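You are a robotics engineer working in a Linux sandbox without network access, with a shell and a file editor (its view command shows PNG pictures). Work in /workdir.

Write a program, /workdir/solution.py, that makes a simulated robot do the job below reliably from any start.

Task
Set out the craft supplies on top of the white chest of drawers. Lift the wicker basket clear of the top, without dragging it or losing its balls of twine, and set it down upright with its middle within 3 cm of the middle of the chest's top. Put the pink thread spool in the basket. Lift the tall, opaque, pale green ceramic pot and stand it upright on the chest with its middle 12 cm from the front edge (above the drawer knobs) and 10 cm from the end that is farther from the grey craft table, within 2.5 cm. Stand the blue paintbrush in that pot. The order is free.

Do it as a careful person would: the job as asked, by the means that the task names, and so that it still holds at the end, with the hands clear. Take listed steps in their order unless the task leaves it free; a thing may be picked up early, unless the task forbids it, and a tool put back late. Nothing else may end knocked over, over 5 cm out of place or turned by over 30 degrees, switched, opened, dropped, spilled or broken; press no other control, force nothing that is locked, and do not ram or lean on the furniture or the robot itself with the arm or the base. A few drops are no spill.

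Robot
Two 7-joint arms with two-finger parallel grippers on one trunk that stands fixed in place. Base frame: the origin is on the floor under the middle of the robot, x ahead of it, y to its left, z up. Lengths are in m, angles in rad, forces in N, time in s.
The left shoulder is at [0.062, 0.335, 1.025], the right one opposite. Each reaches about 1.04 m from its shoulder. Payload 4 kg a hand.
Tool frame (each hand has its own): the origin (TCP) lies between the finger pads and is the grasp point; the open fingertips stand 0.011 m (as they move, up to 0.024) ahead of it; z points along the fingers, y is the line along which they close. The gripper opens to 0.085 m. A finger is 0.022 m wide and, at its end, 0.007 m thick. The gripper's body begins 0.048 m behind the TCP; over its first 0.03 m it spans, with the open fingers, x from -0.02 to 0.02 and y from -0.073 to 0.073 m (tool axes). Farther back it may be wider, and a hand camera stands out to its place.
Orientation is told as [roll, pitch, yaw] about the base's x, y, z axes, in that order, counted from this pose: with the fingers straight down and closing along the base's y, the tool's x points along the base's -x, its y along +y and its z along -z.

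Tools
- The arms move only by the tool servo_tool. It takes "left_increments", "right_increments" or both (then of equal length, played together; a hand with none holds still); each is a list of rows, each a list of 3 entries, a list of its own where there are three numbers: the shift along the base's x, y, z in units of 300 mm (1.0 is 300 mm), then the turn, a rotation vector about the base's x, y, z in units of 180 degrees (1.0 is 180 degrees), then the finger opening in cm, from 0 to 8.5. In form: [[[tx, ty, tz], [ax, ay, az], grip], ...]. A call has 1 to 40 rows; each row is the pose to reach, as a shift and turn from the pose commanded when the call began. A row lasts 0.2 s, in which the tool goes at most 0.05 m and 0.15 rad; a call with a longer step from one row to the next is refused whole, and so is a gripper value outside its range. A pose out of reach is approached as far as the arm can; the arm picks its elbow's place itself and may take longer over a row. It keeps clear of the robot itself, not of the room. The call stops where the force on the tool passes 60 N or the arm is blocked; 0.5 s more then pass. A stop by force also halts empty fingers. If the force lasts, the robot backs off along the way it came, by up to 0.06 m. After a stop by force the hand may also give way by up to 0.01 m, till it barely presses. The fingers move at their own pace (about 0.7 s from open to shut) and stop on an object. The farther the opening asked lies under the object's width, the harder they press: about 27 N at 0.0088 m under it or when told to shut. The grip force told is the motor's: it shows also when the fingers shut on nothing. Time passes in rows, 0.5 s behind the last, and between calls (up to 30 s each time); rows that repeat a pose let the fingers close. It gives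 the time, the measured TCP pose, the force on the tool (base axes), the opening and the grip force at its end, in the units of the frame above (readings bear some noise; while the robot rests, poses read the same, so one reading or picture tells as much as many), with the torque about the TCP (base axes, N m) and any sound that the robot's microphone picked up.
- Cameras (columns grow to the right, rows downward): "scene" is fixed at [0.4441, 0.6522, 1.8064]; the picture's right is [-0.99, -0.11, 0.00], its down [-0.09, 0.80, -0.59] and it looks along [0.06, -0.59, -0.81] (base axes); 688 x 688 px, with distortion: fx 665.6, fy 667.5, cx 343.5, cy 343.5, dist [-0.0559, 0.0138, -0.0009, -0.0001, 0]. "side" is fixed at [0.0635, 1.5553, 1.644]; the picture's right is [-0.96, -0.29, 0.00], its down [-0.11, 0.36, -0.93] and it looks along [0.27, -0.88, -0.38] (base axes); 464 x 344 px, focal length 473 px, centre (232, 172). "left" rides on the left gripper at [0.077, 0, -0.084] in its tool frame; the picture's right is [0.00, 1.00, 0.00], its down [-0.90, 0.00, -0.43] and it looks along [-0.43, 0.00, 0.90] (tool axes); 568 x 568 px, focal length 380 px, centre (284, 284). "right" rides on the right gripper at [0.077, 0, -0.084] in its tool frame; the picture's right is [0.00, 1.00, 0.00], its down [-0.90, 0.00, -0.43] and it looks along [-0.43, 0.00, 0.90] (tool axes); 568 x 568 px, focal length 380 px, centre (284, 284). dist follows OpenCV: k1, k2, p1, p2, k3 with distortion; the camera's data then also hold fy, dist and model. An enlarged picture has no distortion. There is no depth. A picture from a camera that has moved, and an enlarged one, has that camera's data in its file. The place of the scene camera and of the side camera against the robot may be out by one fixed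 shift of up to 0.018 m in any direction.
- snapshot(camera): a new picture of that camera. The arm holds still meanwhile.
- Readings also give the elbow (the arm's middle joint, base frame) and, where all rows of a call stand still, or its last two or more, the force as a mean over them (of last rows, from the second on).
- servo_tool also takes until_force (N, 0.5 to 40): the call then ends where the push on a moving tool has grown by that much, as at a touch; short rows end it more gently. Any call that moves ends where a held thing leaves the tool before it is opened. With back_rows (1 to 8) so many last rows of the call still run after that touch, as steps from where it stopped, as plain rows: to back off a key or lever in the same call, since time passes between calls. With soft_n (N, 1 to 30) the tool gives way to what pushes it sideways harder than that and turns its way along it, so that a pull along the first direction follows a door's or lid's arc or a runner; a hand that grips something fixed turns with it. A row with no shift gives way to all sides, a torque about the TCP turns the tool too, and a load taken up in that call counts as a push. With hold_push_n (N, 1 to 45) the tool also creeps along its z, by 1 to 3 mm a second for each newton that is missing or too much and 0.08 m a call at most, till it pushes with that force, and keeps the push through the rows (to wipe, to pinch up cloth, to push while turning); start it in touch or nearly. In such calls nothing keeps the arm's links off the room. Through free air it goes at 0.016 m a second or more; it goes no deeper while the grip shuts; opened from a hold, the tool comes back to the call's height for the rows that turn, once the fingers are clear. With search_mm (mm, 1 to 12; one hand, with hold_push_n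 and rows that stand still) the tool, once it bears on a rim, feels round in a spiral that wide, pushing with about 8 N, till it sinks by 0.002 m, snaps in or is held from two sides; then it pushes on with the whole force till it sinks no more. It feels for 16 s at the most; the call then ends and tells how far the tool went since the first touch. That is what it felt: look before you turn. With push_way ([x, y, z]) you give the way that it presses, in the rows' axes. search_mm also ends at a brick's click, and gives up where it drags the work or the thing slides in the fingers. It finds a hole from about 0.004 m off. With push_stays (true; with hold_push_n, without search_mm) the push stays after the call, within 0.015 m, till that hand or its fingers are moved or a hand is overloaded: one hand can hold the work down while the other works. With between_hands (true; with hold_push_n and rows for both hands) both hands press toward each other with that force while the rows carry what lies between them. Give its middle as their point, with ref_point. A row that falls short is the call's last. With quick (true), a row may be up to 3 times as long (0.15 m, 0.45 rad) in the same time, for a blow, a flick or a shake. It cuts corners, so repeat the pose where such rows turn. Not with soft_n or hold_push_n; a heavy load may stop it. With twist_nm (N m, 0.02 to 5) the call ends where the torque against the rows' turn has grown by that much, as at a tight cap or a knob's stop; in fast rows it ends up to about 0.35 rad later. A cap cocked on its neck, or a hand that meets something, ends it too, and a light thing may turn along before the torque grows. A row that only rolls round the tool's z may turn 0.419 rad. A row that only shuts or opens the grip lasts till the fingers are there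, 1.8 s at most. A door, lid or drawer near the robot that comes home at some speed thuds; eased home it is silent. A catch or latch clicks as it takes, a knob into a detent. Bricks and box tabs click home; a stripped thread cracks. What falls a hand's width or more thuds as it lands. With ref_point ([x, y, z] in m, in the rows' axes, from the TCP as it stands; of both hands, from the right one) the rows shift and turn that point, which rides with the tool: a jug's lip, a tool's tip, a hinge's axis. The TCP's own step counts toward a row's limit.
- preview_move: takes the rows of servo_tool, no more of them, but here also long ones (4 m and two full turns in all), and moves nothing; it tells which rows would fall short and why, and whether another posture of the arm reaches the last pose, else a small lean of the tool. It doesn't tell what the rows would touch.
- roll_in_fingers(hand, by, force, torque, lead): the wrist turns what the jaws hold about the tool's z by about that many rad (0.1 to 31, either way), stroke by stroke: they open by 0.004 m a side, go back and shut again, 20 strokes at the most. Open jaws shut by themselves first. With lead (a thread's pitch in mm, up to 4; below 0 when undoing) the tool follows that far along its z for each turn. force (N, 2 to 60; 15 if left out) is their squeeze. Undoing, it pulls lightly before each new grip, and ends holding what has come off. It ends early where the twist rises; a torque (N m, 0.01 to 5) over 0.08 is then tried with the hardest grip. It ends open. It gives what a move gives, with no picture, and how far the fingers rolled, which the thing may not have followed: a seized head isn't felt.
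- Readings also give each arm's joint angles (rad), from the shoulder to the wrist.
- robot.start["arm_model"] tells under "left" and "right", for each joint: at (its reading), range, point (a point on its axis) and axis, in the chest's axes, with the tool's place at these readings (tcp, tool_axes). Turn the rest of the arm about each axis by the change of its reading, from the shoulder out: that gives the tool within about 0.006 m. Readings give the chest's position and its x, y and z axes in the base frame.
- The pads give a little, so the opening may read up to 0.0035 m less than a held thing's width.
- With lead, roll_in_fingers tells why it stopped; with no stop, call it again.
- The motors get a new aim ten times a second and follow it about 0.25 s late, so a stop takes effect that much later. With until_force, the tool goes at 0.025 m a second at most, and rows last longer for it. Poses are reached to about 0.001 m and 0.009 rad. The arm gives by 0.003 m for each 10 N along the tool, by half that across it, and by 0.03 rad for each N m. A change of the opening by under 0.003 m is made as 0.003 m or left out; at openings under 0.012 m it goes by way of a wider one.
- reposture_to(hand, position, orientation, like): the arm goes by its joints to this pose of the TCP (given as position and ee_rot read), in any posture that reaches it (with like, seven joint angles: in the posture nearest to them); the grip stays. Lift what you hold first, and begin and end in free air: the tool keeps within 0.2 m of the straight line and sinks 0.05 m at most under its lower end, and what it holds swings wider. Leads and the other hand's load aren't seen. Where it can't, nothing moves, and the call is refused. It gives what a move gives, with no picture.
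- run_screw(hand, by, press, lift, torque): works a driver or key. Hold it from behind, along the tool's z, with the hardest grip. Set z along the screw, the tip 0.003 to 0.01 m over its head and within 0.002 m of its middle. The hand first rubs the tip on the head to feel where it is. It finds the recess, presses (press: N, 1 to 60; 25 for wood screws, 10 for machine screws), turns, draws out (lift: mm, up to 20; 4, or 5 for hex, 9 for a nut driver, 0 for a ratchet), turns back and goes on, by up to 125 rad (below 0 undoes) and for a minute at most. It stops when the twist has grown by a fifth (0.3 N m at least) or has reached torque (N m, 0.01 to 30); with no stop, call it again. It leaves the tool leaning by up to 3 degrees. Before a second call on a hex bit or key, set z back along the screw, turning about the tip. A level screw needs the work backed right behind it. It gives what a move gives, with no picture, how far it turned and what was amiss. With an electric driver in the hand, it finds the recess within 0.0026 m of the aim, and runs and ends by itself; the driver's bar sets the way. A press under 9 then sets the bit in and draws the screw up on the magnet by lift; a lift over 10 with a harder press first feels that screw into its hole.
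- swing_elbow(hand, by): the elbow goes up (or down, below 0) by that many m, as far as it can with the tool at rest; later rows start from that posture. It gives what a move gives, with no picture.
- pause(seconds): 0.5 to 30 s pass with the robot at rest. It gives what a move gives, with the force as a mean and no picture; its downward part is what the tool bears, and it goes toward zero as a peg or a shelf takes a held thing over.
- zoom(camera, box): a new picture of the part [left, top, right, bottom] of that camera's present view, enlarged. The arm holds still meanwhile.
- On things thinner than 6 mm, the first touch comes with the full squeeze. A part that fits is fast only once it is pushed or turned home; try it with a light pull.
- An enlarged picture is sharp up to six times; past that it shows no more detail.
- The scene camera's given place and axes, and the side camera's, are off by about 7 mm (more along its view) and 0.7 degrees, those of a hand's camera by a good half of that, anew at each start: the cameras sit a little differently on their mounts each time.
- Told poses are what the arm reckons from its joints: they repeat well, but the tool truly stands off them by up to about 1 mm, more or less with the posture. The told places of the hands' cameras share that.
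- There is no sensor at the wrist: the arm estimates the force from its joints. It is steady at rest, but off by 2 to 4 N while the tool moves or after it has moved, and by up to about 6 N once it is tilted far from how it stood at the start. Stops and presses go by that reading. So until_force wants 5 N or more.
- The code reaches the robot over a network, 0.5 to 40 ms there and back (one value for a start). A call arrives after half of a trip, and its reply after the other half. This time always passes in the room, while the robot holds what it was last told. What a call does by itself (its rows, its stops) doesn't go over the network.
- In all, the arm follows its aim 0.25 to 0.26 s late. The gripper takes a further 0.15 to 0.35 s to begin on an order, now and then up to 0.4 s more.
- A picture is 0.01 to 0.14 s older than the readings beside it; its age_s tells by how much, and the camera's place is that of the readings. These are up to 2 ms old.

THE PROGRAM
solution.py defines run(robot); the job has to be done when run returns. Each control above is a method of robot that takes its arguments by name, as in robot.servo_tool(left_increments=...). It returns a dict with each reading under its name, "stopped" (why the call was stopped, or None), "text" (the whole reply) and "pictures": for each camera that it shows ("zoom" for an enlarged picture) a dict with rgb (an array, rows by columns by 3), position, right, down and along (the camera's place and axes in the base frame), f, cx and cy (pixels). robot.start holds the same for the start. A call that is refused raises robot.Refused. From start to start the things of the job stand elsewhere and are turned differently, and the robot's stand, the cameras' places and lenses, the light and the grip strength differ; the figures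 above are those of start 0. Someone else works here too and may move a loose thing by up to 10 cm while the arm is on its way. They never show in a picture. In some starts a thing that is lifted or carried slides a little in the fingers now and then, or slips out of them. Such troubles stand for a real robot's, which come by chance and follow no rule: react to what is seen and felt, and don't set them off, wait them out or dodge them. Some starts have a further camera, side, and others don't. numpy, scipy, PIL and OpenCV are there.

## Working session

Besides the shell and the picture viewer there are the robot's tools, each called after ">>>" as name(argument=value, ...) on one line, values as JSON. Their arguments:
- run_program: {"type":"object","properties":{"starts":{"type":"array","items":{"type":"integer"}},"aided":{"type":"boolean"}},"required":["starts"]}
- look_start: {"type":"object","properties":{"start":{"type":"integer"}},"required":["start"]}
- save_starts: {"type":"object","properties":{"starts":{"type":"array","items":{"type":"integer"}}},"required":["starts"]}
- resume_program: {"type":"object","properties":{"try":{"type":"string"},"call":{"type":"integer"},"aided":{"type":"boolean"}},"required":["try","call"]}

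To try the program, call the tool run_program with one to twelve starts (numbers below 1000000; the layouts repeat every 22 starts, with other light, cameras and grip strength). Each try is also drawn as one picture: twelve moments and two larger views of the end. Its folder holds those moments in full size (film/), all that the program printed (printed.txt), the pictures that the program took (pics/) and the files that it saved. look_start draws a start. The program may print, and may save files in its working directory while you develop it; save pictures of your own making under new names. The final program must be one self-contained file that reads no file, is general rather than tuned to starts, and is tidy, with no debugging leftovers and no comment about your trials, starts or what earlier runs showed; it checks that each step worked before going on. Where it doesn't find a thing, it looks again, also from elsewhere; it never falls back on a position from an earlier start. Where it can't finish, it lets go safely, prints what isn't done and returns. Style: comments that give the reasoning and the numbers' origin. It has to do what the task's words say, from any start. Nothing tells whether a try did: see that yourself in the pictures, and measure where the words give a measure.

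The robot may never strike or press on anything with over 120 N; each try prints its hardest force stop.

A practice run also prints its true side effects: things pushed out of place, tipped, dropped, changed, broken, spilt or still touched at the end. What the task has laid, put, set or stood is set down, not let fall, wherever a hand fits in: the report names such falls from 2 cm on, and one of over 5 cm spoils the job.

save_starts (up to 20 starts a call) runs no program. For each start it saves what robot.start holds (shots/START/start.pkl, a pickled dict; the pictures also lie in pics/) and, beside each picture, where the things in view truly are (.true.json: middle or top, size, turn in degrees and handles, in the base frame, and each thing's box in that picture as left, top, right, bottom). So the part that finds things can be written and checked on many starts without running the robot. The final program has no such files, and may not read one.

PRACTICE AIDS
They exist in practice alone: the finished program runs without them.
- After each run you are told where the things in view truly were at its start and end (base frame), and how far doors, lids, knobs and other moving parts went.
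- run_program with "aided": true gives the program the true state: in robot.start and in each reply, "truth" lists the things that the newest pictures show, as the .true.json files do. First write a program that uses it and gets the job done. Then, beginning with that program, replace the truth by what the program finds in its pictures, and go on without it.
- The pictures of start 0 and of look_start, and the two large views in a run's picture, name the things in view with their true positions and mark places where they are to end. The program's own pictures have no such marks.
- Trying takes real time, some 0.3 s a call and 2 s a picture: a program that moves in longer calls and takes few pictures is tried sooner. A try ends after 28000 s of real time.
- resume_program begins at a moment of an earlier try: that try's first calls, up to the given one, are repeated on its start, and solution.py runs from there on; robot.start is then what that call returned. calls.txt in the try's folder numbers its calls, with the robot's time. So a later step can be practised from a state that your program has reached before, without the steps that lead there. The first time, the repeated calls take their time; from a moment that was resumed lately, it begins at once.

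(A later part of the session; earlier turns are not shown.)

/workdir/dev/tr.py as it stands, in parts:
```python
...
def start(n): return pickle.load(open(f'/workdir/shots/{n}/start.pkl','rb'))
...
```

View /workdir/dev/a.jpg

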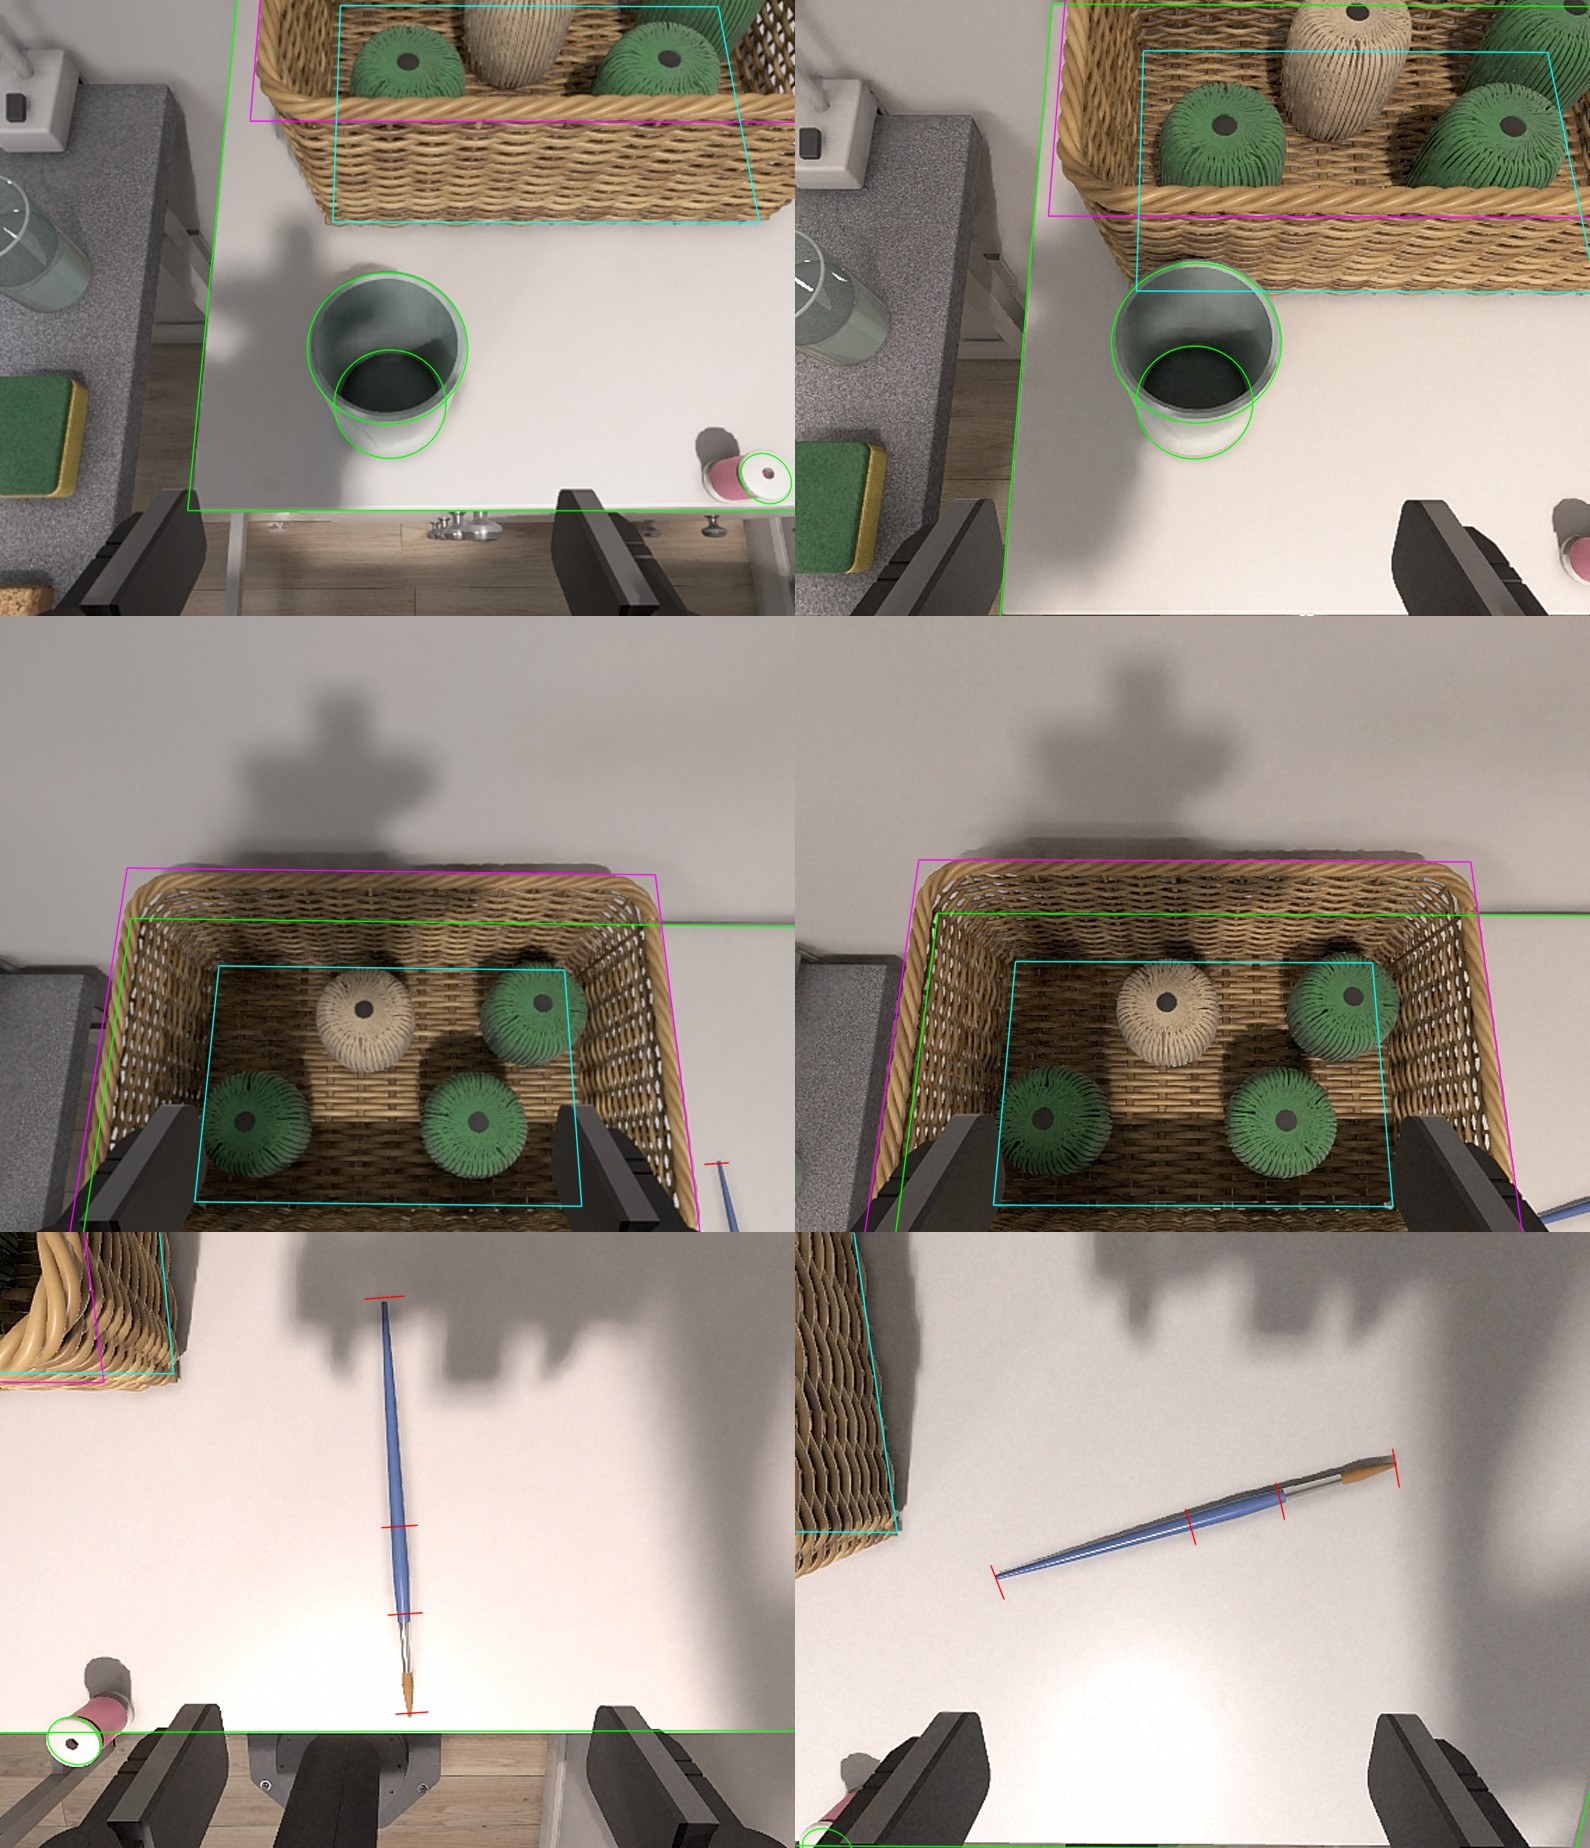

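```bash
cd /workdir; cat > src/00_head.py <<'E'
import itertools
from collections import namedtuple

import cv2
import numpy as np
from scipy.optimize import least_squares
from scipy.spatial.transform import Rotation

HANDS = ("left", "right")
UP = np.array([0.0, 0.0, 1.0])
DOWN_POSE = np.diag([-1.0, 1.0, -1.0])      # tool axes at roll = pitch = yaw = 0
OPEN = 0.085
CAMERA = np.array([0.077, 0.0, -0.084])     # hand camera in the tool frame

# Sizes of the furniture and the things (m), measured on them. Where they are comes from the
# pictures alone. The chest's own axes: x from its front to its back, y toward the craft table.
TOP = 0.86
TOP_HALF = np.array([0.225, 0.40])
BACK_WALL, SIDE_WALL = 0.23, -0.515         # the room's corner in the chest's axes
POT_RADIUS, POT_INNER, POT_HEIGHT, POT_FLOOR = 0.037, 0.033, 0.11, 0.007
SPOOL_RADIUS, SPOOL_HEIGHT = 0.014, 0.043
BRUSH_RADIUS, BRUSH_LENGTH, HANDLE_LENGTH = 0.005, 0.225, 0.165
BALL_RADIUS, BALL_HEIGHT = 0.0365, 0.07
BASKET_FOOT = np.array([0.157, 0.100])      # half length and half width at the foot ...
BASKET_RIM = np.array([0.1735, 0.118])      # ... and on the middle line of the rim
RIM_HEIGHT, RIM_RADIUS, RIM_CORNER, BASKET_FLOOR = 0.124, 0.006, 0.026, 0.008

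# From the task: 12 cm from the front edge, 10 cm from the end away from the craft table.
POT_GOAL = np.array([-TOP_HALF[0] + 0.12, -TOP_HALF[1] + 0.10])

# Middle and unit axis: a pot's points to its mouth, a brush's to its bristles. For the basket
# and the chest it is the middle of the foot or the top, and the level axis from front to back.
Thing = namedtuple("Thing", "centre axis")


class Setback(Exception):
    """A step did not work; the hands let go, and the job goes on from a fresh look."""


# ---------------------------------------------------------------- geometry

def turn(vector):
    """Rotation matrix of a rotation vector."""
    return cv2.Rodrigues(np.asarray(vector, float))[0]


def turn_between(start, end):
    """Rotation vector (base axes) that takes one set of axes to another."""
    return Rotation.from_matrix(end @ start.T).as_rotvec()


def heading(angle):
    return np.array([np.cos(angle), np.sin(angle), 0.0])


def bearing(vector):
    return np.arctan2(vector[1], vector[0])


def unit(vector):
    return vector / np.linalg.norm(vector)


def apart(a, b):
    """Level distance."""
    return np.hypot(a[0] - b[0], a[1] - b[1])


def level_axes(thing):
    """Rows: the x, y and z axes of the chest or the basket."""
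    return np.stack([thing.axis, np.cross(UP, thing.axis), UP])


def to_local(thing, points):
    return (points - thing.centre) @ level_axes(thing).T


def to_base(thing, points):
    return thing.centre + np.asarray(points, float) @ level_axes(thing)


def tool_axes(azimuth, tilt):
    """Fingers pointing `tilt` from straight down toward `azimuth`, closing level, camera on top."""
    z = np.sin(tilt) * heading(azimuth) - np.cos(tilt) * UP
    x = np.cos(tilt) * heading(azimuth) + np.sin(tilt) * UP
    return np.stack([x, np.cross(z, x), z], axis=1)


def split_axes(axes):
    """Tool axes as (lean x, lean y, spin): a spin about the vertical, then the shortest lean."""
    pivot = np.cross(-UP, axes[:, 2])
    size = np.linalg.norm(pivot)
    lean = pivot * np.arctan2(size, -axes[2, 2]) / max(size, 1e-9)
    return np.array([lean[0], lean[1], bearing(turn(-lean) @ axes[:, 0])])


def join_axes(parts):
    return turn([parts[0], parts[1], 0.0]) @ tool_axes(parts[2], 0.0)


def line(start, end, laps=0, step=0.03):
    """Poses (place, axes) along a straight line; `laps` adds whole turns to the shortest spin.

    Steps of 0.03 m and 0.11 rad stay well under what a row may take (0.05 m, 0.15 rad).
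    """
    a, b = split_axes(start[1]), split_axes(end[1])
    b[2] = a[2] + (b[2] - a[2] + np.pi) % (2 * np.pi) - np.pi + 2 * np.pi * laps
    swing = np.linalg.norm(b[:2] - a[:2]) + abs(b[2] - a[2])
    count = int(max(np.linalg.norm(end[0] - start[0]) / step, swing / 0.11)) + 1
    return [(start[0] + (end[0] - start[0]) * k / count, join_axes(a + (b - a) * k / count))
            for k in range(1, count + 1)]


def chain(poses, step=0.03):
    return [pose for a, b in zip(poses, poses[1:]) for pose in line(a, b, step=step)]


def shifted(pose, shift):
    return pose[0] + shift, pose[1]


def backed(pose, distance):
    """The pose drawn back along the fingers."""
    return shifted(pose, -distance * pose[1][:, 2])
E
cat > src/20_plan.py <<'E'


# ---------------------------------------------------------------- clearance and reach

def tip_reach(opening):
    """How far the fingertips stand ahead of the TCP: 0.011 m when open, 0.024 m when shut."""
    return 0.024 - 0.013 * (opening / OPEN) ** 2


FINGERTIP_SPHERES = 12


def hand_spheres(opening):
    """The hand as spheres (x, y, z, radius) in the tool frame, the fingertips first."""
    half, tip = opening / 2, tip_reach(opening)
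    knuckle = np.array([0.050 + 0.08 * opening, -0.064 - 0.33 * opening])
    joint = np.array([half + 0.016, tip - 0.047])
    pads = [(x, side * (half + radius - 0.001), tip - back, radius)
            for back, radius in ((0.005, 0.005), (0.016, 0.007), (0.030, 0.008))
            for x in (radius - 0.011, 0.011 - radius) for side in (-1, 1)]
    links = [(x, side * y, z, 0.014) for y, z in (joint, (joint + knuckle) / 2, knuckle)
             for x in (-0.005, 0.005) for side in (-1, 1)]
    body = [(0, y, -0.069, 0.021) for y in (-0.022, 0, 0.022)]
    body += [(0, 0, -back, 0.043) for back in (0.115, 0.15, 0.19, 0.23, 0.27)]
    box = [(-0.04, 0, -0.102, 0.02), (-0.04, 0, -0.122, 0.02)]
    cameras = [(0.087, 0, -0.097, 0.022), (0.06, 0, -0.11, 0.012)]
    cameras += [(0.065, y, -0.158, 0.022) for y in (-0.03, 0, 0.03)]
    return np.array(pads + links + body + box + cameras)


def link_spheres(points):
    """Upper arm and forearm (0.05 m thick each way) from the points on the seven joint axes."""
    shares = np.linspace(0.0, 1.0, 6)[:, None]
    centres = np.concatenate([points[1] + (points[3] - points[1]) * shares[1:],
                              points[3] + (points[5] - points[3]) * shares[1:]])
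    return np.c_[centres, np.full(len(centres), 0.055)]


def placed(spheres, pose):
    return np.c_[pose[0] + spheres[:, :3] @ pose[1].T, spheres[:, 3]]


def box_distance(*beyond):
    """Signed distance to a box or cylinder, from how far points lie beyond each pair of faces."""
    beyond = np.stack(beyond)
    return np.linalg.norm(np.maximum(beyond, 0), axis=0) + np.minimum(beyond.max(axis=0), 0)


def cylinder_distance(points, thing, radius, length):
    along = (points - thing.centre) @ thing.axis
    across = np.linalg.norm(points - thing.centre - along[..., None] * thing.axis, axis=-1)
    return box_distance(across - radius, np.abs(along) - length / 2)


def basket_wall_offset(points, basket):
    """How far points lie outside the basket's flared wall (below 0 inside), and their height."""
    local = to_local(basket, points)
    share = np.clip(local[..., 2:] / RIM_HEIGHT, 0, 1)
    corner = RIM_CORNER * share
    beyond = np.abs(local[..., 1::-1]) - (BASKET_FOOT + (BASKET_RIM - BASKET_FOOT) * share - corner)
    return box_distance(beyond[..., 0], beyond[..., 1]) - corner[..., 0], local[..., 2]


CYLINDERS = {"pot": (POT_RADIUS, POT_HEIGHT), "spool": (SPOOL_RADIUS, SPOOL_HEIGHT),
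             "brush": (BRUSH_RADIUS, BRUSH_LENGTH), "ball": (BALL_RADIUS, BALL_HEIGHT)}


def thing_distance(points, name, thing):
    if name == "basket":
        offset, height = basket_wall_offset(points, thing)
        return np.hypot(offset, np.maximum(height - RIM_HEIGHT, 0)) - RIM_RADIUS
    return cylinder_distance(points, thing, *CYLINDERS[name.split()[0]])


class World:
    """The chest and the things as last seen."""

    def __init__(self, chest):
        self.chest = chest
        self.things = {}

    def room_distance(self, points):
        """Distance to the walls, and to the chest with the knobs that stand out of its front."""
        local = to_local(self.chest, points)
        chest = box_distance(np.abs(local[..., 0]) - TOP_HALF[0] - 0.03,
                             np.abs(local[..., 1]) - TOP_HALF[1], local[..., 2])
        # The lamp on the craft table begins 0.25 m beyond the chest's end.
        walls = np.minimum.reduce([BACK_WALL - local[..., 0], local[..., 1] - SIDE_WALL,
                                   TOP_HALF[1] + 0.25 - local[..., 1]])
        return walls, chest

    def clearance(self, spheres, skip=(), low=0):
        """Least gap between the spheres and all else; the first `low` of them may be at the top."""
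        points = spheres[..., :3]
        gaps, chest = self.room_distance(points)
        chest[..., :low] = np.inf
        gaps = np.minimum(gaps, chest)
        for name, thing in self.things.items():
            if name not in skip:
                gaps = np.minimum(gaps, thing_distance(points, name, thing))
        return (gaps - spheres[..., 3]).min(axis=-1)

    def over_top(self, point, inset=0.0):
        return bool(np.all(np.abs(to_local(self.chest, point)[:2]) < TOP_HALF - inset))


class Arm:
    """An arm's joints, to foresee how it will follow a path."""

    def __init__(self, model, origin, axes):
        self.at = np.array(model["at"])
        self.range = np.array(model["range"])
        self.points = origin + np.array(model["point"]) @ axes
        self.axes = np.array([unit(axis) for axis in np.array(model["axis"]) @ axes])
        self.tcp = origin + np.array(model["tcp"]) @ axes
        self.tool = (np.array(model["tool_axes"]) @ axes).T

    def forward(self, joints):
        rotation, shift = np.eye(3), np.zeros(3)
        points, axes = np.empty((7, 3)), np.empty((7, 3))
        for k, change in enumerate(joints - self.at):
            points[k], axes[k] = rotation @ self.points[k] + shift, rotation @ self.axes[k]
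            rotation = rotation @ turn(self.axes[k] * change)
            shift = points[k] - rotation @ self.points[k]
        return points, axes, rotation @ self.tcp + shift, rotation @ self.tool

    def follow(self, joints, pose):
        """Joints and axis points at a near pose, by least joint motion as the controller does it.

        None if that is out of reach, near a joint's end or with the elbow almost straight.
        """
        for _ in range(8):
            points, axes, tcp, tool = self.forward(joints)
            miss = np.r_[pose[0] - tcp, cv2.Rodrigues(pose[1] @ tool.T)[0].ravel()]
            if np.abs(miss).max() < 1e-3:
                inside = np.all(joints > self.range[:, 0] + 0.04) and np.all(joints < self.range[:, 1] - 0.04)
                return (joints, points) if inside and joints[3] > 0.25 else None
            jacobian = np.vstack([np.cross(axes, tcp - points).T, axes.T])
            joints = joints + jacobian.T @ np.linalg.solve(jacobian @ jacobian.T + 1e-4 * np.eye(6), miss)
        return None

    def ease(self, pose):
        """How far the wrist is inside its working range (m): a quick test before a path is traced.

        Upper arm and forearm are 0.42 and 0.314 m, and the wrist lies 0.31 m behind the TCP.
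        """
        span = np.linalg.norm(backed(pose, 0.31)[0] - self.points[1])
        return min(0.725 - span, span - 0.28)
E
cat > src/30_rig.py <<'E'


# ---------------------------------------------------------------- the robot

class Rig:
    """The robot's controls, its newest readings and what each hand holds."""

    def __init__(self, robot):
        self.robot = robot
        self.state = robot.start
        origin, axes = np.array(self.state["chest position"]), np.array(self.state["chest axes"])
        self.arms = {hand: Arm(self.state["arm_model"][hand], origin, axes) for hand in HANDS}
        self.asked = {hand: OPEN for hand in HANDS}
        self.mounts = {}

    def pose(self, hand):
        return (np.array(self.state[hand + "_position"]),
                Rotation.from_euler("xyz", self.state[hand + "_ee_rot"]).as_matrix() @ DOWN_POSE)

    def joints(self, hand):
        return np.array(self.state[hand + "_joint angles"])

    def width(self, hand):
        return self.state[hand + "_gripper_width"]

    def spheres(self, hand):
        """The whole arm as it stands."""
        return np.concatenate([placed(hand_spheres(self.width(hand)), self.pose(hand)),
                               link_spheres(self.arms[hand].forward(self.joints(hand))[0])])

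    def play(self, paths, **options):
        """Runs one path a hand, all of one length, together; gives why it stopped, or None."""
        for first in range(0, len(next(iter(paths.values()))), 40):
            for hand, path in paths.items():
                place, axes = self.pose(hand)
                options[hand + "_increments"] = [
                    [((target - place) / 0.3).tolist(), (turn_between(axes, target_axes) / np.pi).tolist(),
                     100 * self.asked[hand]] for target, target_axes in path[first:first + 40]]
            self.state = self.robot.servo_tool(**options)
            if self.state["stopped"]:
                return self.state["stopped"]
        return None

    def shift(self, hands, vector, step=0.02, **options):
        """Moves the hands by the same vector."""
        count = int(np.linalg.norm(vector) / step) + 1
        return self.play({hand: [shifted(self.pose(hand), vector * k / count) for k in range(1, count + 1)]
                          for hand in hands}, **options)

    def grip(self, hands, opening):
        """Sets the fingers; two more rows at rest let a hold settle before its width is read."""
        for hand in hands:
            self.asked[hand] = opening
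        self.play({hand: [self.pose(hand)] * 3 for hand in hands})
E
cat > src/40_job.py <<'E'


# ---------------------------------------------------------------- the job

Grasp = namedtuple("Grasp", "hand pose opening")
NO_LOAD = np.zeros((0, 4))
STAND_OFF = 0.10    # from here the hand camera has the grasp point in the middle of its picture
TOUCH = 6.0         # N; the force reading wanders by up to 4 N while the arm moves
LIFT = 0.04         # clear of the top by two fingers' width, and over a lying brush or spool


def thing_spheres(name, thing):
    radius, length = CYLINDERS[name]
    ends = max(length / 2 - radius, 0.0)
    along = np.linspace(-ends, ends, 15 if name == "brush" else 3)[:, None]
    return np.c_[thing.centre + along * thing.axis, np.full(len(along), radius)]


def in_hand(thing, pose):
    return Thing((thing.centre - pose[0]) @ pose[1], thing.axis @ pose[1])


def from_hand(held, pose):
    return Thing(pose[0] + pose[1] @ held.centre, pose[1] @ held.axis)


def poses_for(held, target, spins):
    """Tool poses that put a held thing at the target, spun about its own axis."""
    pivot = np.cross(held.axis, target.axis)
    angle = np.arctan2(np.linalg.norm(pivot), held.axis @ target.axis)
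    if np.linalg.norm(pivot) < 1e-6:
        pivot = np.cross(held.axis, [0.3, 0.5, 0.8])
    onto = turn(unit(pivot) * angle)
    for spin in np.linspace(0, 2 * np.pi, spins, endpoint=False):
        axes = turn(target.axis * spin) @ onto
        yield target.centre - axes @ held.centre, axes


class Job:
    def __init__(self, robot):
        self.rig = Rig(robot)
        self.world = None

    # ------------------------------------------------------------ paths

    def trace(self, hand, joints, path, opening, margin, skip=(), load=NO_LOAD, low=0, others=True):
        """The joints at a path's end, or None if it is out of reach or passes anything too closely."""
        body = np.concatenate([hand_spheres(opening), load])
        swept = np.array([placed(body, pose) for pose in path])
        if self.world.clearance(swept, skip, low).min() < margin:
            return None
        links = []
        for pose in path:
            reached = self.rig.arms[hand].follow(joints, pose)
            if reached is None:
                return None
            joints = reached[0]
            links.append(link_spheres(reached[1]))
        if self.world.clearance(np.array(links)).min() < 0.02:
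            return None
        if others:
            own = np.concatenate([swept, links], axis=1).reshape(-1, 1, 4)
            other = self.rig.spheres(HANDS[hand == "left"])
            gaps = np.linalg.norm(own[..., :3] - other[:, :3], axis=-1) - own[..., 3] - other[:, 3]
            if gaps.min() < 0.03:
                return None
        return joints

    def routes(self, hand, joints, start, goal, opening, skip=(), load=NO_LOAD, others=True):
        """Free paths with their end joints: straight, else up, over and down, lowest first."""
        body = np.concatenate([hand_spheres(opening), load])
        ends = self.world.clearance(np.array([placed(body, start), placed(body, goal)]), skip)
        margin = min(0.015, ends.min() - 0.001)
        lowest = max(start[0][2], goal[0][2])
        for laps in (0, 1, -1):
            for height in (None, lowest, lowest + 0.05, lowest + 0.11, lowest + 0.18):
                a, b = [pose if height is None else (np.r_[pose[0][:2], height], pose[1]) for pose in (start, goal)]
                path = line(start, a) + line(a, b, laps) + line(b, goal)
                end = self.trace(hand, joints, path, opening, margin, skip, load, others=others)
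                if end is not None:
                    yield path, end
                    break

    def run_path(self, hand, path):
        stopped = self.rig.play({hand: path})
        if stopped or np.linalg.norm(self.rig.pose(hand)[0] - path[-1][0]) > 0.01:
            raise Setback(f"the {hand} hand did not get through ({stopped})")

    def travel(self, hand, goal, skip=(), load=NO_LOAD):
        rig = self.rig
        for path, _ in self.routes(hand, rig.joints(hand), rig.pose(hand), goal, rig.width(hand), skip, load):
            return self.run_path(hand, path)
        raise Setback(f"no free way for the {hand} hand")

    def camera_pose(self, place, tilt, azimuth=0.0):
        """Tool pose with the hand camera at this place (chest's axes); it looks 25 degrees steeper."""
        axes = tool_axes(bearing(self.world.chest.axis) + azimuth, np.radians(tilt))
        return to_base(self.world.chest, place) - axes @ CAMERA, axes

    def park(self, hand):
        """Draws a hand back in front of its own shoulder, out of the other's way."""
        side = 1 if hand == "left" else -1
        goal = (np.array([0.37, side * 0.33, 1.24]), tool_axes(0.0, np.radians(25)))
        if np.linalg.norm(self.rig.pose(hand)[0] - goal[0]) > 0.02:
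            self.travel(hand, goal)

    # ------------------------------------------------------------ taking and setting down

    def room_for(self, hand, pose, opening, skip):
        """A pose's worth: its gap to all else and the wrist's ease, each counted up to enough."""
        gap = self.world.clearance(placed(hand_spheres(opening), pose), skip, FINGERTIP_SPHERES)
        return min(gap, 0.025, self.rig.arms[hand].ease(pose))

    def plan_pick(self, name, ranked, onward):
        """The first grasp that the arm can reach and from which it can go on to `onward`."""
        rig = self.rig
        for grasp in ranked[:60]:
            hand, stand_off = grasp.hand, backed(grasp.pose, STAND_OFF)
            for path, joints in self.routes(hand, rig.joints(hand), rig.pose(hand), stand_off, OPEN, others=False):
                joints = self.trace(hand, joints, line(stand_off, grasp.pose), grasp.opening, 0.002, (name,),
                                    low=FINGERTIP_SPHERES, others=False)
                if joints is not None and onward(grasp, joints):
                    return grasp, path
        raise Setback(f"no way to take the {name}")

    def feel(self, hands, vector, slack):
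        """Moves by the vector till a touch; gives the way left. A stop with more than `slack` left
        may be the force reading's own wander, so it counts only if the next try stops there too."""
        rig = self.rig
        goal, direction = rig.pose(hands[0])[0] + vector, unit(vector)
        left = np.linalg.norm(vector)
        for _ in range(5):
            stopped = rig.shift(hands, direction * left, step=0.005, until_force=TOUCH)
            before, left = left, (goal - rig.pose(hands[0])[0]) @ direction
            if not stopped or left < slack or before - left < 0.004:
                break
        return left

    def pick(self, name, choose, regrasp, widths):
        """Takes a thing; gives the hand and the thing's place in the tool frame."""
        rig, things = self.rig, self.world.things
        for _ in range(4):
            planned = things[name]
            grasp, path = choose()
            hand = grasp.hand
            self.park(HANDS[hand == "left"])
            self.run_path(hand, path)
            self.look_closely(hand, name)
            if np.linalg.norm(things[name].centre - planned.centre) < 0.015 and abs(things[name].axis @ planned.axis) > 0.98:
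                break
        else:
            raise Setback(f"the {name} does not stay put")
        pose = regrasp(things[name], grasp.pose[1])
        rig.asked[hand] = grasp.opening
        self.run_path(hand, line(rig.pose(hand), backed(pose, 0.05)))
        beyond = 0.004 if name == "brush" else 0.0
        left = self.feel([hand], pose[0] - rig.pose(hand)[0] + beyond * pose[1][:, 2], 0.004 + beyond)
        self.log("approach left", left)
        if left > 0.005 + beyond:
            raise Setback(f"the hand met something on its way to the {name}")
        if name == "brush":
            rig.shift([hand], 0.002 * UP)
        rig.grip([hand], 0.0)
        self.log("grip", name, rig.width(hand), rig.pose(hand)[0])
        if not widths[0] < rig.width(hand) < widths[1]:
            raise Setback(f"the fingers did not close on the {name}")
        return hand, in_hand(things.pop(name), rig.pose(hand))

    def carry(self, hand, name, path):
        width = self.rig.width(hand)
        stopped = self.rig.play({hand: path})
        if stopped or abs(self.rig.width(hand) - width) > 0.004:
            raise Setback(f"the {name} left the hand, or the hand was stopped ({stopped})")

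    def set_down(self, hand, name, held, drop, opening):
        rig = self.rig
        left = self.feel([hand], -(drop + 0.012) * UP, 0.02)
        self.log("set down", name, "early by", left - 0.012, rig.state[hand + "_wrist_force"], rig.width(hand))
        self.world.things[name] = from_hand(held, rig.pose(hand))
        rig.shift([hand], 0.001 * UP)
        rig.grip([hand], opening)

    # ------------------------------------------------------------ the spool

    def spool_grasp(self, spool, axes):
        """The pads' middle on the spool's axis, as low as leaves the fingertips 5 mm over the top."""
        pose = backed((spool.centre, axes), 0.004)
        tips = placed(hand_spheres(0.025)[:FINGERTIP_SPHERES], pose)
        foot = spool.centre[2] - (SPOOL_HEIGHT / 2 if spool.axis[2] > 0.7 else SPOOL_RADIUS)
        return shifted(pose, max(foot + 0.005 - (tips[:, 2] - tips[:, 3]).min(), 0.0) * UP)

    def spool_berths(self, hand, held, axes):
        """Tool poses that set the spool on the basket's floor as it stood, roomiest first."""
        world, basket = self.world, self.world.things["basket"]
        low = (axes @ held.axis)[2]
        height = BASKET_FLOOR + (SPOOL_HEIGHT / 2 if abs(low) > 0.7 else SPOOL_RADIUS)
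        spots = to_base(basket, [(x, y, height) for x in np.arange(-0.07, 0.071, 0.01)
                                 for y in np.arange(-0.13, 0.131, 0.01)])
        free = world.clearance(np.c_[spots, np.full(len(spots), SPOOL_RADIUS)][:, None], ("spool",), 1)
        spots = spots[free > 0.015]
        berths = []
        for spin in np.radians(np.arange(0, 360, 15)):
            spun = turn(spin * UP) @ axes
            if abs(bearing(spun[:, 0])) > 1.6:
                continue
            places = spots - spun @ held.centre
            column = np.concatenate([placed(hand_spheres(0.04), (rise * UP, spun)) for rise in (0, 0.03, 0.06, 0.09)])
            gaps = world.clearance(column + np.c_[places, np.zeros(len(places))][:, None], ("spool",))
            for place, gap in zip(places, gaps):
                ease = self.rig.arms[hand].ease((place + 0.15 * UP, spun))
                berths.append((min(gap, 0.025, ease + 0.01) + 0.05 * min(ease, 0.05), (place, spun)))
        return sorted(berths, key=lambda berth: -berth[0])

    def way_to_berth(self, hand, joints, start, held, others=True):
        load = thing_spheres("spool", held)
        for worth, berth in self.spool_berths(hand, held, start[1])[:12]:
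            if worth < 0.003:
                break
            above = shifted(berth, (RIM_HEIGHT + 0.02) * UP)
            for path, end in self.routes(hand, joints, start, above, 0.028, ("spool",), load, others):
                if self.trace(hand, end, line(above, berth), 0.04, 0.002, ("spool",), others=others) is not None:
                    self.log("berth", worth, to_local(self.world.things["basket"], berth[0]), np.degrees(bearing(berth[1][:, 0])))
                    return path, berth
        return None

    def choose_spool_grasp(self):
        spool = self.world.things["spool"]
        ranked = []
        for hand, tilt in itertools.product(HANDS, np.radians([10, 20, 30, 40])):
            straight = tool_axes(0.0, tilt)
            berths = self.spool_berths(hand, in_hand(spool, self.spool_grasp(spool, straight)), straight)
            for azimuth in np.radians(np.arange(-120, 121, 15)):
                pose = self.spool_grasp(spool, tool_axes(azimuth, tilt))
                worth = min([self.room_for(hand, backed(pose, back), 0.055, ("spool",)) for back in (0, 0.03, 0.06)]
                            + [berths[0][0] if berths else 0.0])
                ranked.append((worth - 0.002 * abs(azimuth) - 0.003 * (hand == "right"), Grasp(hand, pose, 0.055)))
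        ranked.sort(key=lambda entry: -entry[0])
        self.log("spool grasp", ranked[0][0], ranked[0][1].hand, np.degrees(split_axes(ranked[0][1].pose[1])))

        def onward(grasp, joints):
            lifted = shifted(grasp.pose, 0.02 * UP)
            return self.way_to_berth(grasp.hand, joints, lifted, in_hand(spool, grasp.pose), others=False)

        return self.plan_pick("spool", [grasp for worth, grasp in ranked if worth > 0], onward)

    def put_spool_in_basket(self):
        rig = self.rig
        hand, held = self.pick("spool", self.choose_spool_grasp, self.spool_grasp, (0.018, 0.034))
        self.carry(hand, "spool", line(rig.pose(hand), shifted(rig.pose(hand), 0.02 * UP)))
        way = self.way_to_berth(hand, rig.joints(hand), rig.pose(hand), held)
        if way is None:
            raise Setback("no way into the basket")
        path, berth = way
        self.carry(hand, "spool", path)
        self.carry(hand, "spool", line(rig.pose(hand), shifted(berth, 0.08 * UP)))
        self.set_down(hand, "spool", held, 0.08, 0.04)
        rig.shift([hand], 0.13 * UP)
        rig.grip([hand], OPEN)

    # ------------------------------------------------------------ the pot

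    @staticmethod
    def pot_grasp(pot, axes):
        """Round the pot 2 cm under its rim, so that it hangs from the pads and the rim clears the palm."""
        return pot.centre + (POT_HEIGHT / 2 - 0.02) * UP, axes

    def way_for_pot(self, hand, joints, start, held, others=True):
        goal = Thing(to_base(self.world.chest, np.r_[POT_GOAL, POT_HEIGHT / 2 + LIFT]), UP)
        load = thing_spheres("pot", held)
        poses = list(poses_for(held, goal, 24))
        poses.sort(key=lambda pose: -self.room_for(hand, backed(pose, 0.05), OPEN, ("pot",))
                   - 0.2 * self.rig.arms[hand].ease(pose))
        for pose in poses[:4]:
            for path, end in self.routes(hand, joints, start, pose, 0.074, ("pot",), load, others):
                return path
        return None

    def choose_pot_grasp(self):
        pot = self.world.things["pot"]
        ranked = []
        for hand, tilt, azimuth in itertools.product(HANDS, np.radians([40, 30, 50]), np.radians(np.arange(-90, 91, 15))):
            pose = self.pot_grasp(pot, tool_axes(azimuth, tilt))
            worth = min(self.room_for(hand, backed(pose, back), OPEN, ("pot",)) for back in (0, 0.05, STAND_OFF))
            ranked.append((worth - 0.002 * abs(azimuth) - 0.01 * abs(tilt - 0.7) - 0.003 * (hand == "right"), Grasp(hand, pose, OPEN)))
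        ranked.sort(key=lambda entry: -entry[0])
        self.log("pot grasp", ranked[0][0], ranked[0][1].hand, np.degrees(split_axes(ranked[0][1].pose[1])))

        def onward(grasp, joints):
            return self.way_for_pot(grasp.hand, joints, shifted(grasp.pose, LIFT * UP), in_hand(pot, grasp.pose), False)

        return self.plan_pick("pot", [grasp for worth, grasp in ranked if worth > 0], onward)

    def stand_pot(self):
        rig = self.rig
        hand, held = self.pick("pot", self.choose_pot_grasp, self.pot_grasp, (0.066, 0.079))
        self.carry(hand, "pot", line(rig.pose(hand), shifted(rig.pose(hand), LIFT * UP), step=0.01))
        path = self.way_for_pot(hand, rig.joints(hand), rig.pose(hand), held)
        if path is None:
            raise Setback("no way for the pot")
        self.carry(hand, "pot", path)
        self.set_down(hand, "pot", held, LIFT, OPEN)
        self.run_path(hand, line(rig.pose(hand), backed(rig.pose(hand), STAND_OFF), step=0.015))

    # ------------------------------------------------------------ the brush

    @staticmethod
    def brush_grasp(brush, axes):
        """On the thick of the handle, 0.145 m from its end, with the fingertips at the top."""
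        across = unit(np.cross(UP, brush.axis))
        across *= np.sign(across @ axes[:, 1])
        axes = turn((bearing(across) - bearing(axes[:, 1])) * UP) @ axes
        point = brush.centre + (0.145 - BRUSH_LENGTH / 2) * brush.axis
        lowest = np.array([0.011 * np.clip(-10 * axes[2, 0], -1, 1), 0.0, tip_reach(0.025)])
        return point - BRUSH_RADIUS * UP - axes @ lowest, axes

    def way_for_brush(self, hand, joints, start, held, others=True):
        world, pot = self.world, self.world.things["pot"]
        floor = pot.centre + (POT_FLOOR - POT_HEIGHT / 2) * UP
        lean, ranked = np.radians(15), []
        for away in bearing(world.chest.axis) + np.radians([-90, -60, -120]):
            axis = np.cos(lean) * UP + np.sin(lean) * heading(away)
            target = Thing(floor - 0.008 * heading(away) + axis * BRUSH_LENGTH / 2, axis)
            for pose in poses_for(held, target, 18):
                worth = min(self.room_for(hand, other, 0.03, ("brush",))
                            for other in (pose, backed(pose, 0.05), shifted(pose, 0.13 * UP)))
                ranked.append((min(worth, 0.012) - 0.01 * pose[1][2, 2], pose, away))
        ranked.sort(key=lambda entry: -entry[0])
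        load = thing_spheres("brush", held)
        for worth, pose, away in ranked[:16]:
            above = shifted(pose, (POT_HEIGHT + 0.015) * UP + 0.008 * heading(away))
            for path, end in self.routes(hand, joints, start, above, 0.01, ("brush",), load, others):
                leaving = chain([above, pose, backed(pose, 0.06)])
                if self.trace(hand, end, leaving, 0.03, 0.002, ("brush",), others=others) is not None:
                    self.log("brush way", worth, np.degrees(away), np.degrees(split_axes(pose[1])), len(path), end)
                    return path, pose
        return None

    def choose_brush_grasp(self):
        brush = self.world.things["brush"]
        ranked = []
        for hand, side, tilt in itertools.product(HANDS, (0, np.pi), np.radians([0, 15, -15, 30])):
            pose = self.brush_grasp(brush, tool_axes(bearing(brush.axis) + side, tilt))
            worth = min(self.room_for(hand, backed(pose, back), 0.025, ("brush",)) for back in (0, 0.05, STAND_OFF))
            if side == 0 and tilt > 0 or side > 0 and tilt < 0:
                worth = min(worth, 0.006)
            ranked.append((min(worth, 0.015) - 0.005 * abs(tilt) - 0.004 * (hand == "left"), Grasp(hand, pose, 0.025)))
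        ranked.sort(key=lambda entry: -entry[0])

        def onward(grasp, joints):
            return self.way_for_brush(grasp.hand, joints, shifted(grasp.pose, LIFT * UP), in_hand(brush, grasp.pose), False)

        return self.plan_pick("brush", [grasp for worth, grasp in ranked if worth > 0], onward)

    def stand_brush(self):
        rig = self.rig
        hand, held = self.pick("brush", self.choose_brush_grasp, self.brush_grasp, (0.003, 0.014))
        self.carry(hand, "brush", line(rig.pose(hand), shifted(rig.pose(hand), LIFT * UP), step=0.01))
        self.snap(hand)
        way = self.way_for_brush(hand, rig.joints(hand), rig.pose(hand), held)
        if way is None:
            raise Setback("no way for the brush")
        path, pose = way
        self.carry(hand, "brush", path)
        self.snap(hand)
        self.carry(hand, "brush", line(rig.pose(hand), shifted(pose, 0.03 * UP), step=0.015))
        self.set_down(hand, "brush", held, 0.03, 0.03)
        self.run_path(hand, line(rig.pose(hand), backed(rig.pose(hand), 0.06), step=0.015))
        rig.grip([hand], OPEN)

    # ------------------------------------------------------------ the basket

    @staticmethod
    def rim_grasps(basket, tilt, stagger):
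        """Both hands astride the rim of the two short ends, rolled to the wall's flare."""
        flare = np.arctan2(BASKET_RIM[0] - BASKET_FOOT[0], RIM_HEIGHT)
        return {hand: (to_base(basket, [side * stagger, side * (BASKET_RIM[0] - 0.001), RIM_HEIGHT - 0.004]),
                       turn(-side * flare * basket.axis) @ tool_axes(bearing(basket.axis), tilt))
                for hand, side in zip(HANDS, (1, -1))}

    def move_basket(self):
        rig, world = self.rig, self.world
        basket = world.things["basket"]
        options = [(np.radians(tilt), stagger) for stagger in (0.0, 0.02, 0.04, 0.06) for tilt in (25, 30, 35, 40, 45)]

        def worth(option):
            poses = self.rim_grasps(basket, *option)
            ease = min(rig.arms[hand].ease(shifted(poses[hand], LIFT * UP)) for hand in HANDS)
            return min(ease, 0.02) - 0.02 * option[0] - 0.1 * option[1]

        option = max(options, key=worth)
        self.log("basket", np.degrees(option[0]), option[1], worth(option))
        for hand in HANDS:
            self.travel(hand, backed(self.rim_grasps(basket, *option)[hand], STAND_OFF))
        self.look_closely("left", "basket")
        basket = world.things["basket"]
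        poses = self.rim_grasps(basket, *option)
        for hand in HANDS:
            rig.asked[hand] = 0.05
            self.run_path(hand, line(rig.pose(hand), backed(poses[hand], 0.05)))
            left = self.feel([hand], poses[hand][0] - rig.pose(hand)[0], 0.004)
            self.log("approach left", left)
        rig.grip(HANDS, 0.0)
        self.log("grip", [(rig.width(hand), rig.state[hand + "_wrist_force"], rig.state[hand + "_moment"]) for hand in HANDS])
        stopped = rig.shift(HANDS, LIFT * UP, step=0.008)
        self.log("lift", stopped, [(rig.width(hand), rig.state[hand + "_wrist_force"], rig.state[hand + "_moment"]) for hand in HANDS])
        self.snap("scene")
        stopped = rig.shift(HANDS, world.chest.centre - basket.centre, step=0.015)
        self.log("carry", stopped, [(rig.width(hand), rig.state[hand + "_wrist_force"], rig.state[hand + "_moment"]) for hand in HANDS])
        left = self.feel(HANDS, -(LIFT + 0.012) * UP, 0.02)
        self.log("down", left - 0.012, [(rig.width(hand), rig.state[hand + "_wrist_force"], rig.state[hand + "_moment"]) for hand in HANDS])
        rig.grip(HANDS, 0.05)
        rig.play({hand: line(rig.pose(hand), backed(rig.pose(hand), STAND_OFF)) for hand in HANDS})
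        world.things["basket"] = world.chest
E
cat > src/aided.py <<'E'

    # ---- practice only
    def log(self, *a):
        np.set_printoptions(precision=4, suppress=True, linewidth=200)
        with open("log.txt", "a") as f:
            print(f"[{self.rig.state.get('time')}]", *a, file=f)

    def snap(self, camera):
        r = self.rig.robot.snapshot(camera=camera)
        self.log("snap", camera, [(t["name"], t.get("centre"), t.get("yaw"), t.get("tilt")) for t in r.get("truth", []) if t["name"] in NAMES])
        return r

    def take_truth(self, truth):
        k = 0
        for t in truth:
            if t["name"] == "ball of twine":
                self.world.things[f"ball {k}"] = Thing(np.array(t["centre"]), UP); k += 1
            name = NAMES.get(t["name"])
            if name:
                c, yaw = np.array(t["centre"]), np.radians(t["yaw"])
                new = {"basket": Thing(np.r_[c[:2], TOP], heading(yaw + np.pi / 2)), "brush": Thing(c, heading(yaw))}.get(name, Thing(c, UP))
                old = self.world.things.get(name)
                if old is not None and np.linalg.norm(old.centre - new.centre) > 0.008:
                    self.log("MOVED", name, old.centre, new.centre, t["yaw"], t["tilt"])
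                self.world.things[name] = new

    def look_closely(self, hand, name):
        self.take_truth(self.snap(hand)["truth"])


NAMES = {"wicker basket": "basket", "thread spool": "spool", "brush pot": "pot", "art brush": "brush"}


def run(robot):
    job = Job(robot)
    T = {t["name"]: t for t in robot.start["truth"]}
    job.world = World(Thing(np.array(T["chest of drawers top"]["top"]), heading(0)))
    job.take_truth(robot.start["truth"])
    b = job.world.things["basket"]
    for k, d in enumerate([(-.04, -.06), (.045, -.11), (.04, .02), (-.04, .1)]):
        job.world.things[f"ball {k}"] = Thing(to_base(b, [*d, 0.043]), UP)
    job.park("left"); job.park("right")
    for step in (job.put_spool_in_basket, job.stand_pot, job.stand_brush, job.move_basket):
        for attempt in range(2):
            try:
                step()
                job.take_truth(job.snap("scene")["truth"])
                break
            except Setback as e:
                job.log("SETBACK", step.__name__, e, job.rig.state["text"][-900:])
                print("SETBACK", step.__name__, e)
                job.snap("scene")
                job.rig.grip(HANDS, 0.085)
                for h in HANDS:
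                    if job.rig.pose(h)[0][2] < 1.1: job.rig.shift([h], 0.1 * UP)
                job.park("left"); job.park("right")
                job.take_truth(job.snap("scene")["truth"])
    job.park("left"); job.park("right")
    job.snap("scene")
E
cat src/00_head.py src/20_plan.py src/30_rig.py src/40_job.py src/aided.py > solution.py; python3 -c "import solution"
```

```text
(no output)
```

>>> run_program(starts=[0], aided=true)

```text
start 0: the program ran to its end; ended at 149 s after 67 calls; force stops 0; side effects: none; picture: runs/006_start0/film.png
truly, at the start (base frame, m): wicker basket middle [0.74, 0.16, 0.925], turned -90.0 degrees; chest of drawers top top [0.66, 0.0, 0.86], turned -90.0 degrees; thread spool middle [0.451, 0.062, 0.881], turned -105.0 degrees; brush pot middle [0.505, 0.273, 0.915], turned 48.0 degrees; art brush middle [0.562, -0.113, 0.865], turned -176.0 degrees
truly, at the end (base frame, m): wicker basket middle [0.66, 0.0, 0.925], turned -90.0 degrees; chest of drawers top top [0.66, 0.0, 0.86], turned -90.0 degrees; thread spool middle [0.719, 0.12, 0.889], turned -60.0 degrees; brush pot middle [0.555, -0.299, 0.915], turned 3.0 degrees; art brush middle [0.553, -0.322, 0.964], turned -89.0 degrees
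truly, parts that move: top chest drawer slides from 0 (shut) to 343 (open) mm: 0 at the start, 0 to 0 on the way, 0 at the end; second chest drawer slides from 0 (shut) to 343 (open) mm: 0 at the start, 0 to 0 on the way, 0 at the end; wide daylight lamp switch turns from -14 (shut) to 14 (open) degrees: 14 at the start, 14 to 14 on the way, 14 at the end
```

```bash
cd /workdir; d=$(ls -d runs/* | tail -1); echo $d; cut -c1-250 $d/log.txt
```

```text
runs/006_start0
[15.2] spool grasp 0.00434233491619772 left [  0. -30.   0.]
[15.2] berth 0.00434233491619772 [0.0586 0.1186 0.0365] 44.99999999999999
[19.3] snap left [('wicker basket', [0.74, 0.16, 0.925], -90.0, 0), ('thread spool', [0.451, 0.062, 0.881], -105.0, 0), ('brush pot', [0.505, 0.273, 0.915], 48.0, 0), ('art brush', [0.562, -0.113, 0.865], -176.0, 0)]
[23.4] approach left -4.3211422285379804e-05
[25.1] grip spool 0.0277 [0.4498 0.0624 0.8882]
[25.8] berth 0.004385370438436785 [0.0589 0.1194 0.0367] 45.26313966746075
[35.8] set down spool early by -0.0009000000000000015 [-1.4, -0.6, -0.8] 0.0277
[42.0] snap scene [('wicker basket', [0.74, 0.16, 0.925], -90.0, 0), ('thread spool', [0.799, 0.28, 0.889], -60.0, 0), ('brush pot', [0.505, 0.273, 0.915], 48.0, 0), ('art brush', [0.562, -0.113, 0.865], -176.0, 0)]
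[42.0] pot grasp 0.024457718232379022 left [ 10.3528 -38.637   15.    ]
[45.6] snap left [('wicker basket', [0.74, 0.16, 0.925], -90.0, 0), ('thread spool', [0.799, 0.28, 0.889], -60.0, 0), ('brush pot', [0.523, 0.213, 0.915], 47.0, 0), ('art brush', [0.562, -0.113, 0.865], -176.0, 0)]
[45.6] MOVED pot [0.505 0.273 0.915] [0.523 0.213 0.915] 47.0 0
[45.6] pot grasp 0.02498131700797732 left [  0. -40.   0.]
[47.6] snap left [('wicker basket', [0.74, 0.16, 0.925], -90.0, 0), ('thread spool', [0.799, 0.28, 0.889], -60.0, 0), ('brush pot', [0.523, 0.213, 0.915], 47.0, 0), ('art brush', [0.562, -0.113, 0.865], -176.0, 0)]
[51.1] approach left 0.0006243076812626318
[53.1] grip pot 0.0728 [0.5228 0.2132 0.9507]
[61.9] set down pot early by 0.00029999999999997737 [-1.1, 0.2, 2.7] 0.0728
[66.2] snap scene [('wicker basket', [0.74, 0.16, 0.925], -90.0, 0), ('thread spool', [0.799, 0.28, 0.889], -60.0, 0), ('brush pot', [0.555, -0.299, 0.915], 3.0, 0), ('art brush', [0.562, -0.113, 0.865], -176.0, 0)]
[66.2] brush way 0.014578341604962994 -90.0 [-74.7524   6.7707 -93.8376] 58 [ 1.0261  1.1598  1.4811  1.0856  0.1489  1.625  -1.4438]
[79.7] snap right [('wicker basket', [0.74, 0.16, 0.925], -90.0, 0), ('thread spool', [0.799, 0.28, 0.889], -60.0, 0), ('brush pot', [0.555, -0.299, 0.915], 3.0, 0), ('art brush', [0.562, -0.113, 0.865], -176.0, 0)]
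[84.1] approach left 0.005525159738493177
[86.5] grip brush 0.0092 [ 0.5296 -0.1153  0.8865]
[88.0] snap right [('wicker basket', [0.74, 0.16, 0.925], -90.0, 0), ('thread spool', [0.799, 0.28, 0.889], -60.0, 0), ('brush pot', [0.555, -0.299, 0.915], 3.0, 0), ('art brush', [0.563, -0.114, 0.905], -176.0, 0)]
[88.0] brush way 0.014578378684627084 -90.0 [-74.7535   6.7567 -93.819 ] 66 [ 0.9931  1.0532  1.2349  1.0714  0.3449  1.6693 -1.5888]
[102.5] snap right [('wicker basket', [0.74, 0.16, 0.925], -90.0, 0), ('thread spool', [0.799, 0.28, 0.889], -60.0, 0), ('brush pot', [0.555, -0.299, 0.915], 3.0, 0), ('art brush', [0.555, -0.328, 1.101], -89.0, 75)]
[106.7] set down brush early by -0.0021999999999999693 [4.5, -1.6, 1.9] 0.0092
[112.1] snap scene [('wicker basket', [0.74, 0.16, 0.925], -90.0, 0), ('thread spool', [0.799, 0.28, 0.889], -60.0, 0), ('brush pot', [0.555, -0.299, 0.915], 3.0, 0), ('art brush', [0.553, -0.322, 0.964], -89.0, 60)]
[112.1] MOVED brush [ 0.5546 -0.3198  0.9731] [ 0.553 -0.322  0.964] -89.0 60
[112.1] basket 25.0 0.0 0.011273353740028353
[122.4] snap left [('wicker basket', [0.74, 0.16, 0.925], -90.0, 0), ('thread spool', [0.799, 0.28, 0.889], -60.0, 0), ('brush pot', [0.555, -0.299, 0.915], 3.0, 0), ('art brush', [0.553, -0.322, 0.964], -89.0, 60)]
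[126.5] approach left -0.0003446398272668652
[130.4] approach left 0.0002687233071403214
[132.3] grip [(0.0081, [-1.2, 3.5, 1.7], [-0.04, -0.14, -0.16]), (0.0081, [2.5, 1.7, -1.9], [-0.71, 0.26, 0.01])]
[134.0] lift None [(0.0081, [1.4, 3.3, -2.4], [0.28, 0.42, -0.2]), (0.0081, [3.8, 2.5, -4.8], [-0.74, 0.78, -0.14])]
[134.0] snap scene [('wicker basket', [0.739, 0.159, 0.961], -90.0, 0), ('thread spool', [0.798, 0.28, 0.925], -60.0, 0), ('brush pot', [0.555, -0.299, 0.915], 3.0, 0), ('art brush', [0.553, -0.322, 0.964], -89.0, 60)]
[136.9] carry None [(0.0081, [1.6, 4.0, -3.2], [0.2, 0.45, -0.12]), (0.0081, [2.3, 0.1, -4.1], [-0.69, 0.68, 0.12])]
[139.6] down 0.003300000000000091 [(0.0081, [-0.3, 3.9, -0.2], [-0.04, 0.0, -0.11]), (0.0081, [2.4, 0.7, 0.9], [-0.59, 0.95, 0.14])]
[142.6] snap scene [('wicker basket', [0.66, 0.0, 0.925], -90.0, 0), ('thread spool', [0.719, 0.12, 0.889], -60.0, 0), ('brush pot', [0.555, -0.299, 0.915], 3.0, 0), ('art brush', [0.553, -0.322, 0.964], -89.0, 60)]
[142.6] MOVED spool [0.799 0.28  0.889] [0.719 0.12  0.889] -60.0 0
[149.2] snap scene [('wicker basket', [0.66, 0.0, 0.925], -90.0, 0), ('thread spool', [0.719, 0.12, 0.889], -60.0, 0), ('brush pot', [0.555, -0.299, 0.915], 3.0, 0), ('art brush', [0.553, -0.322, 0.964], -89.0, 60)]
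```

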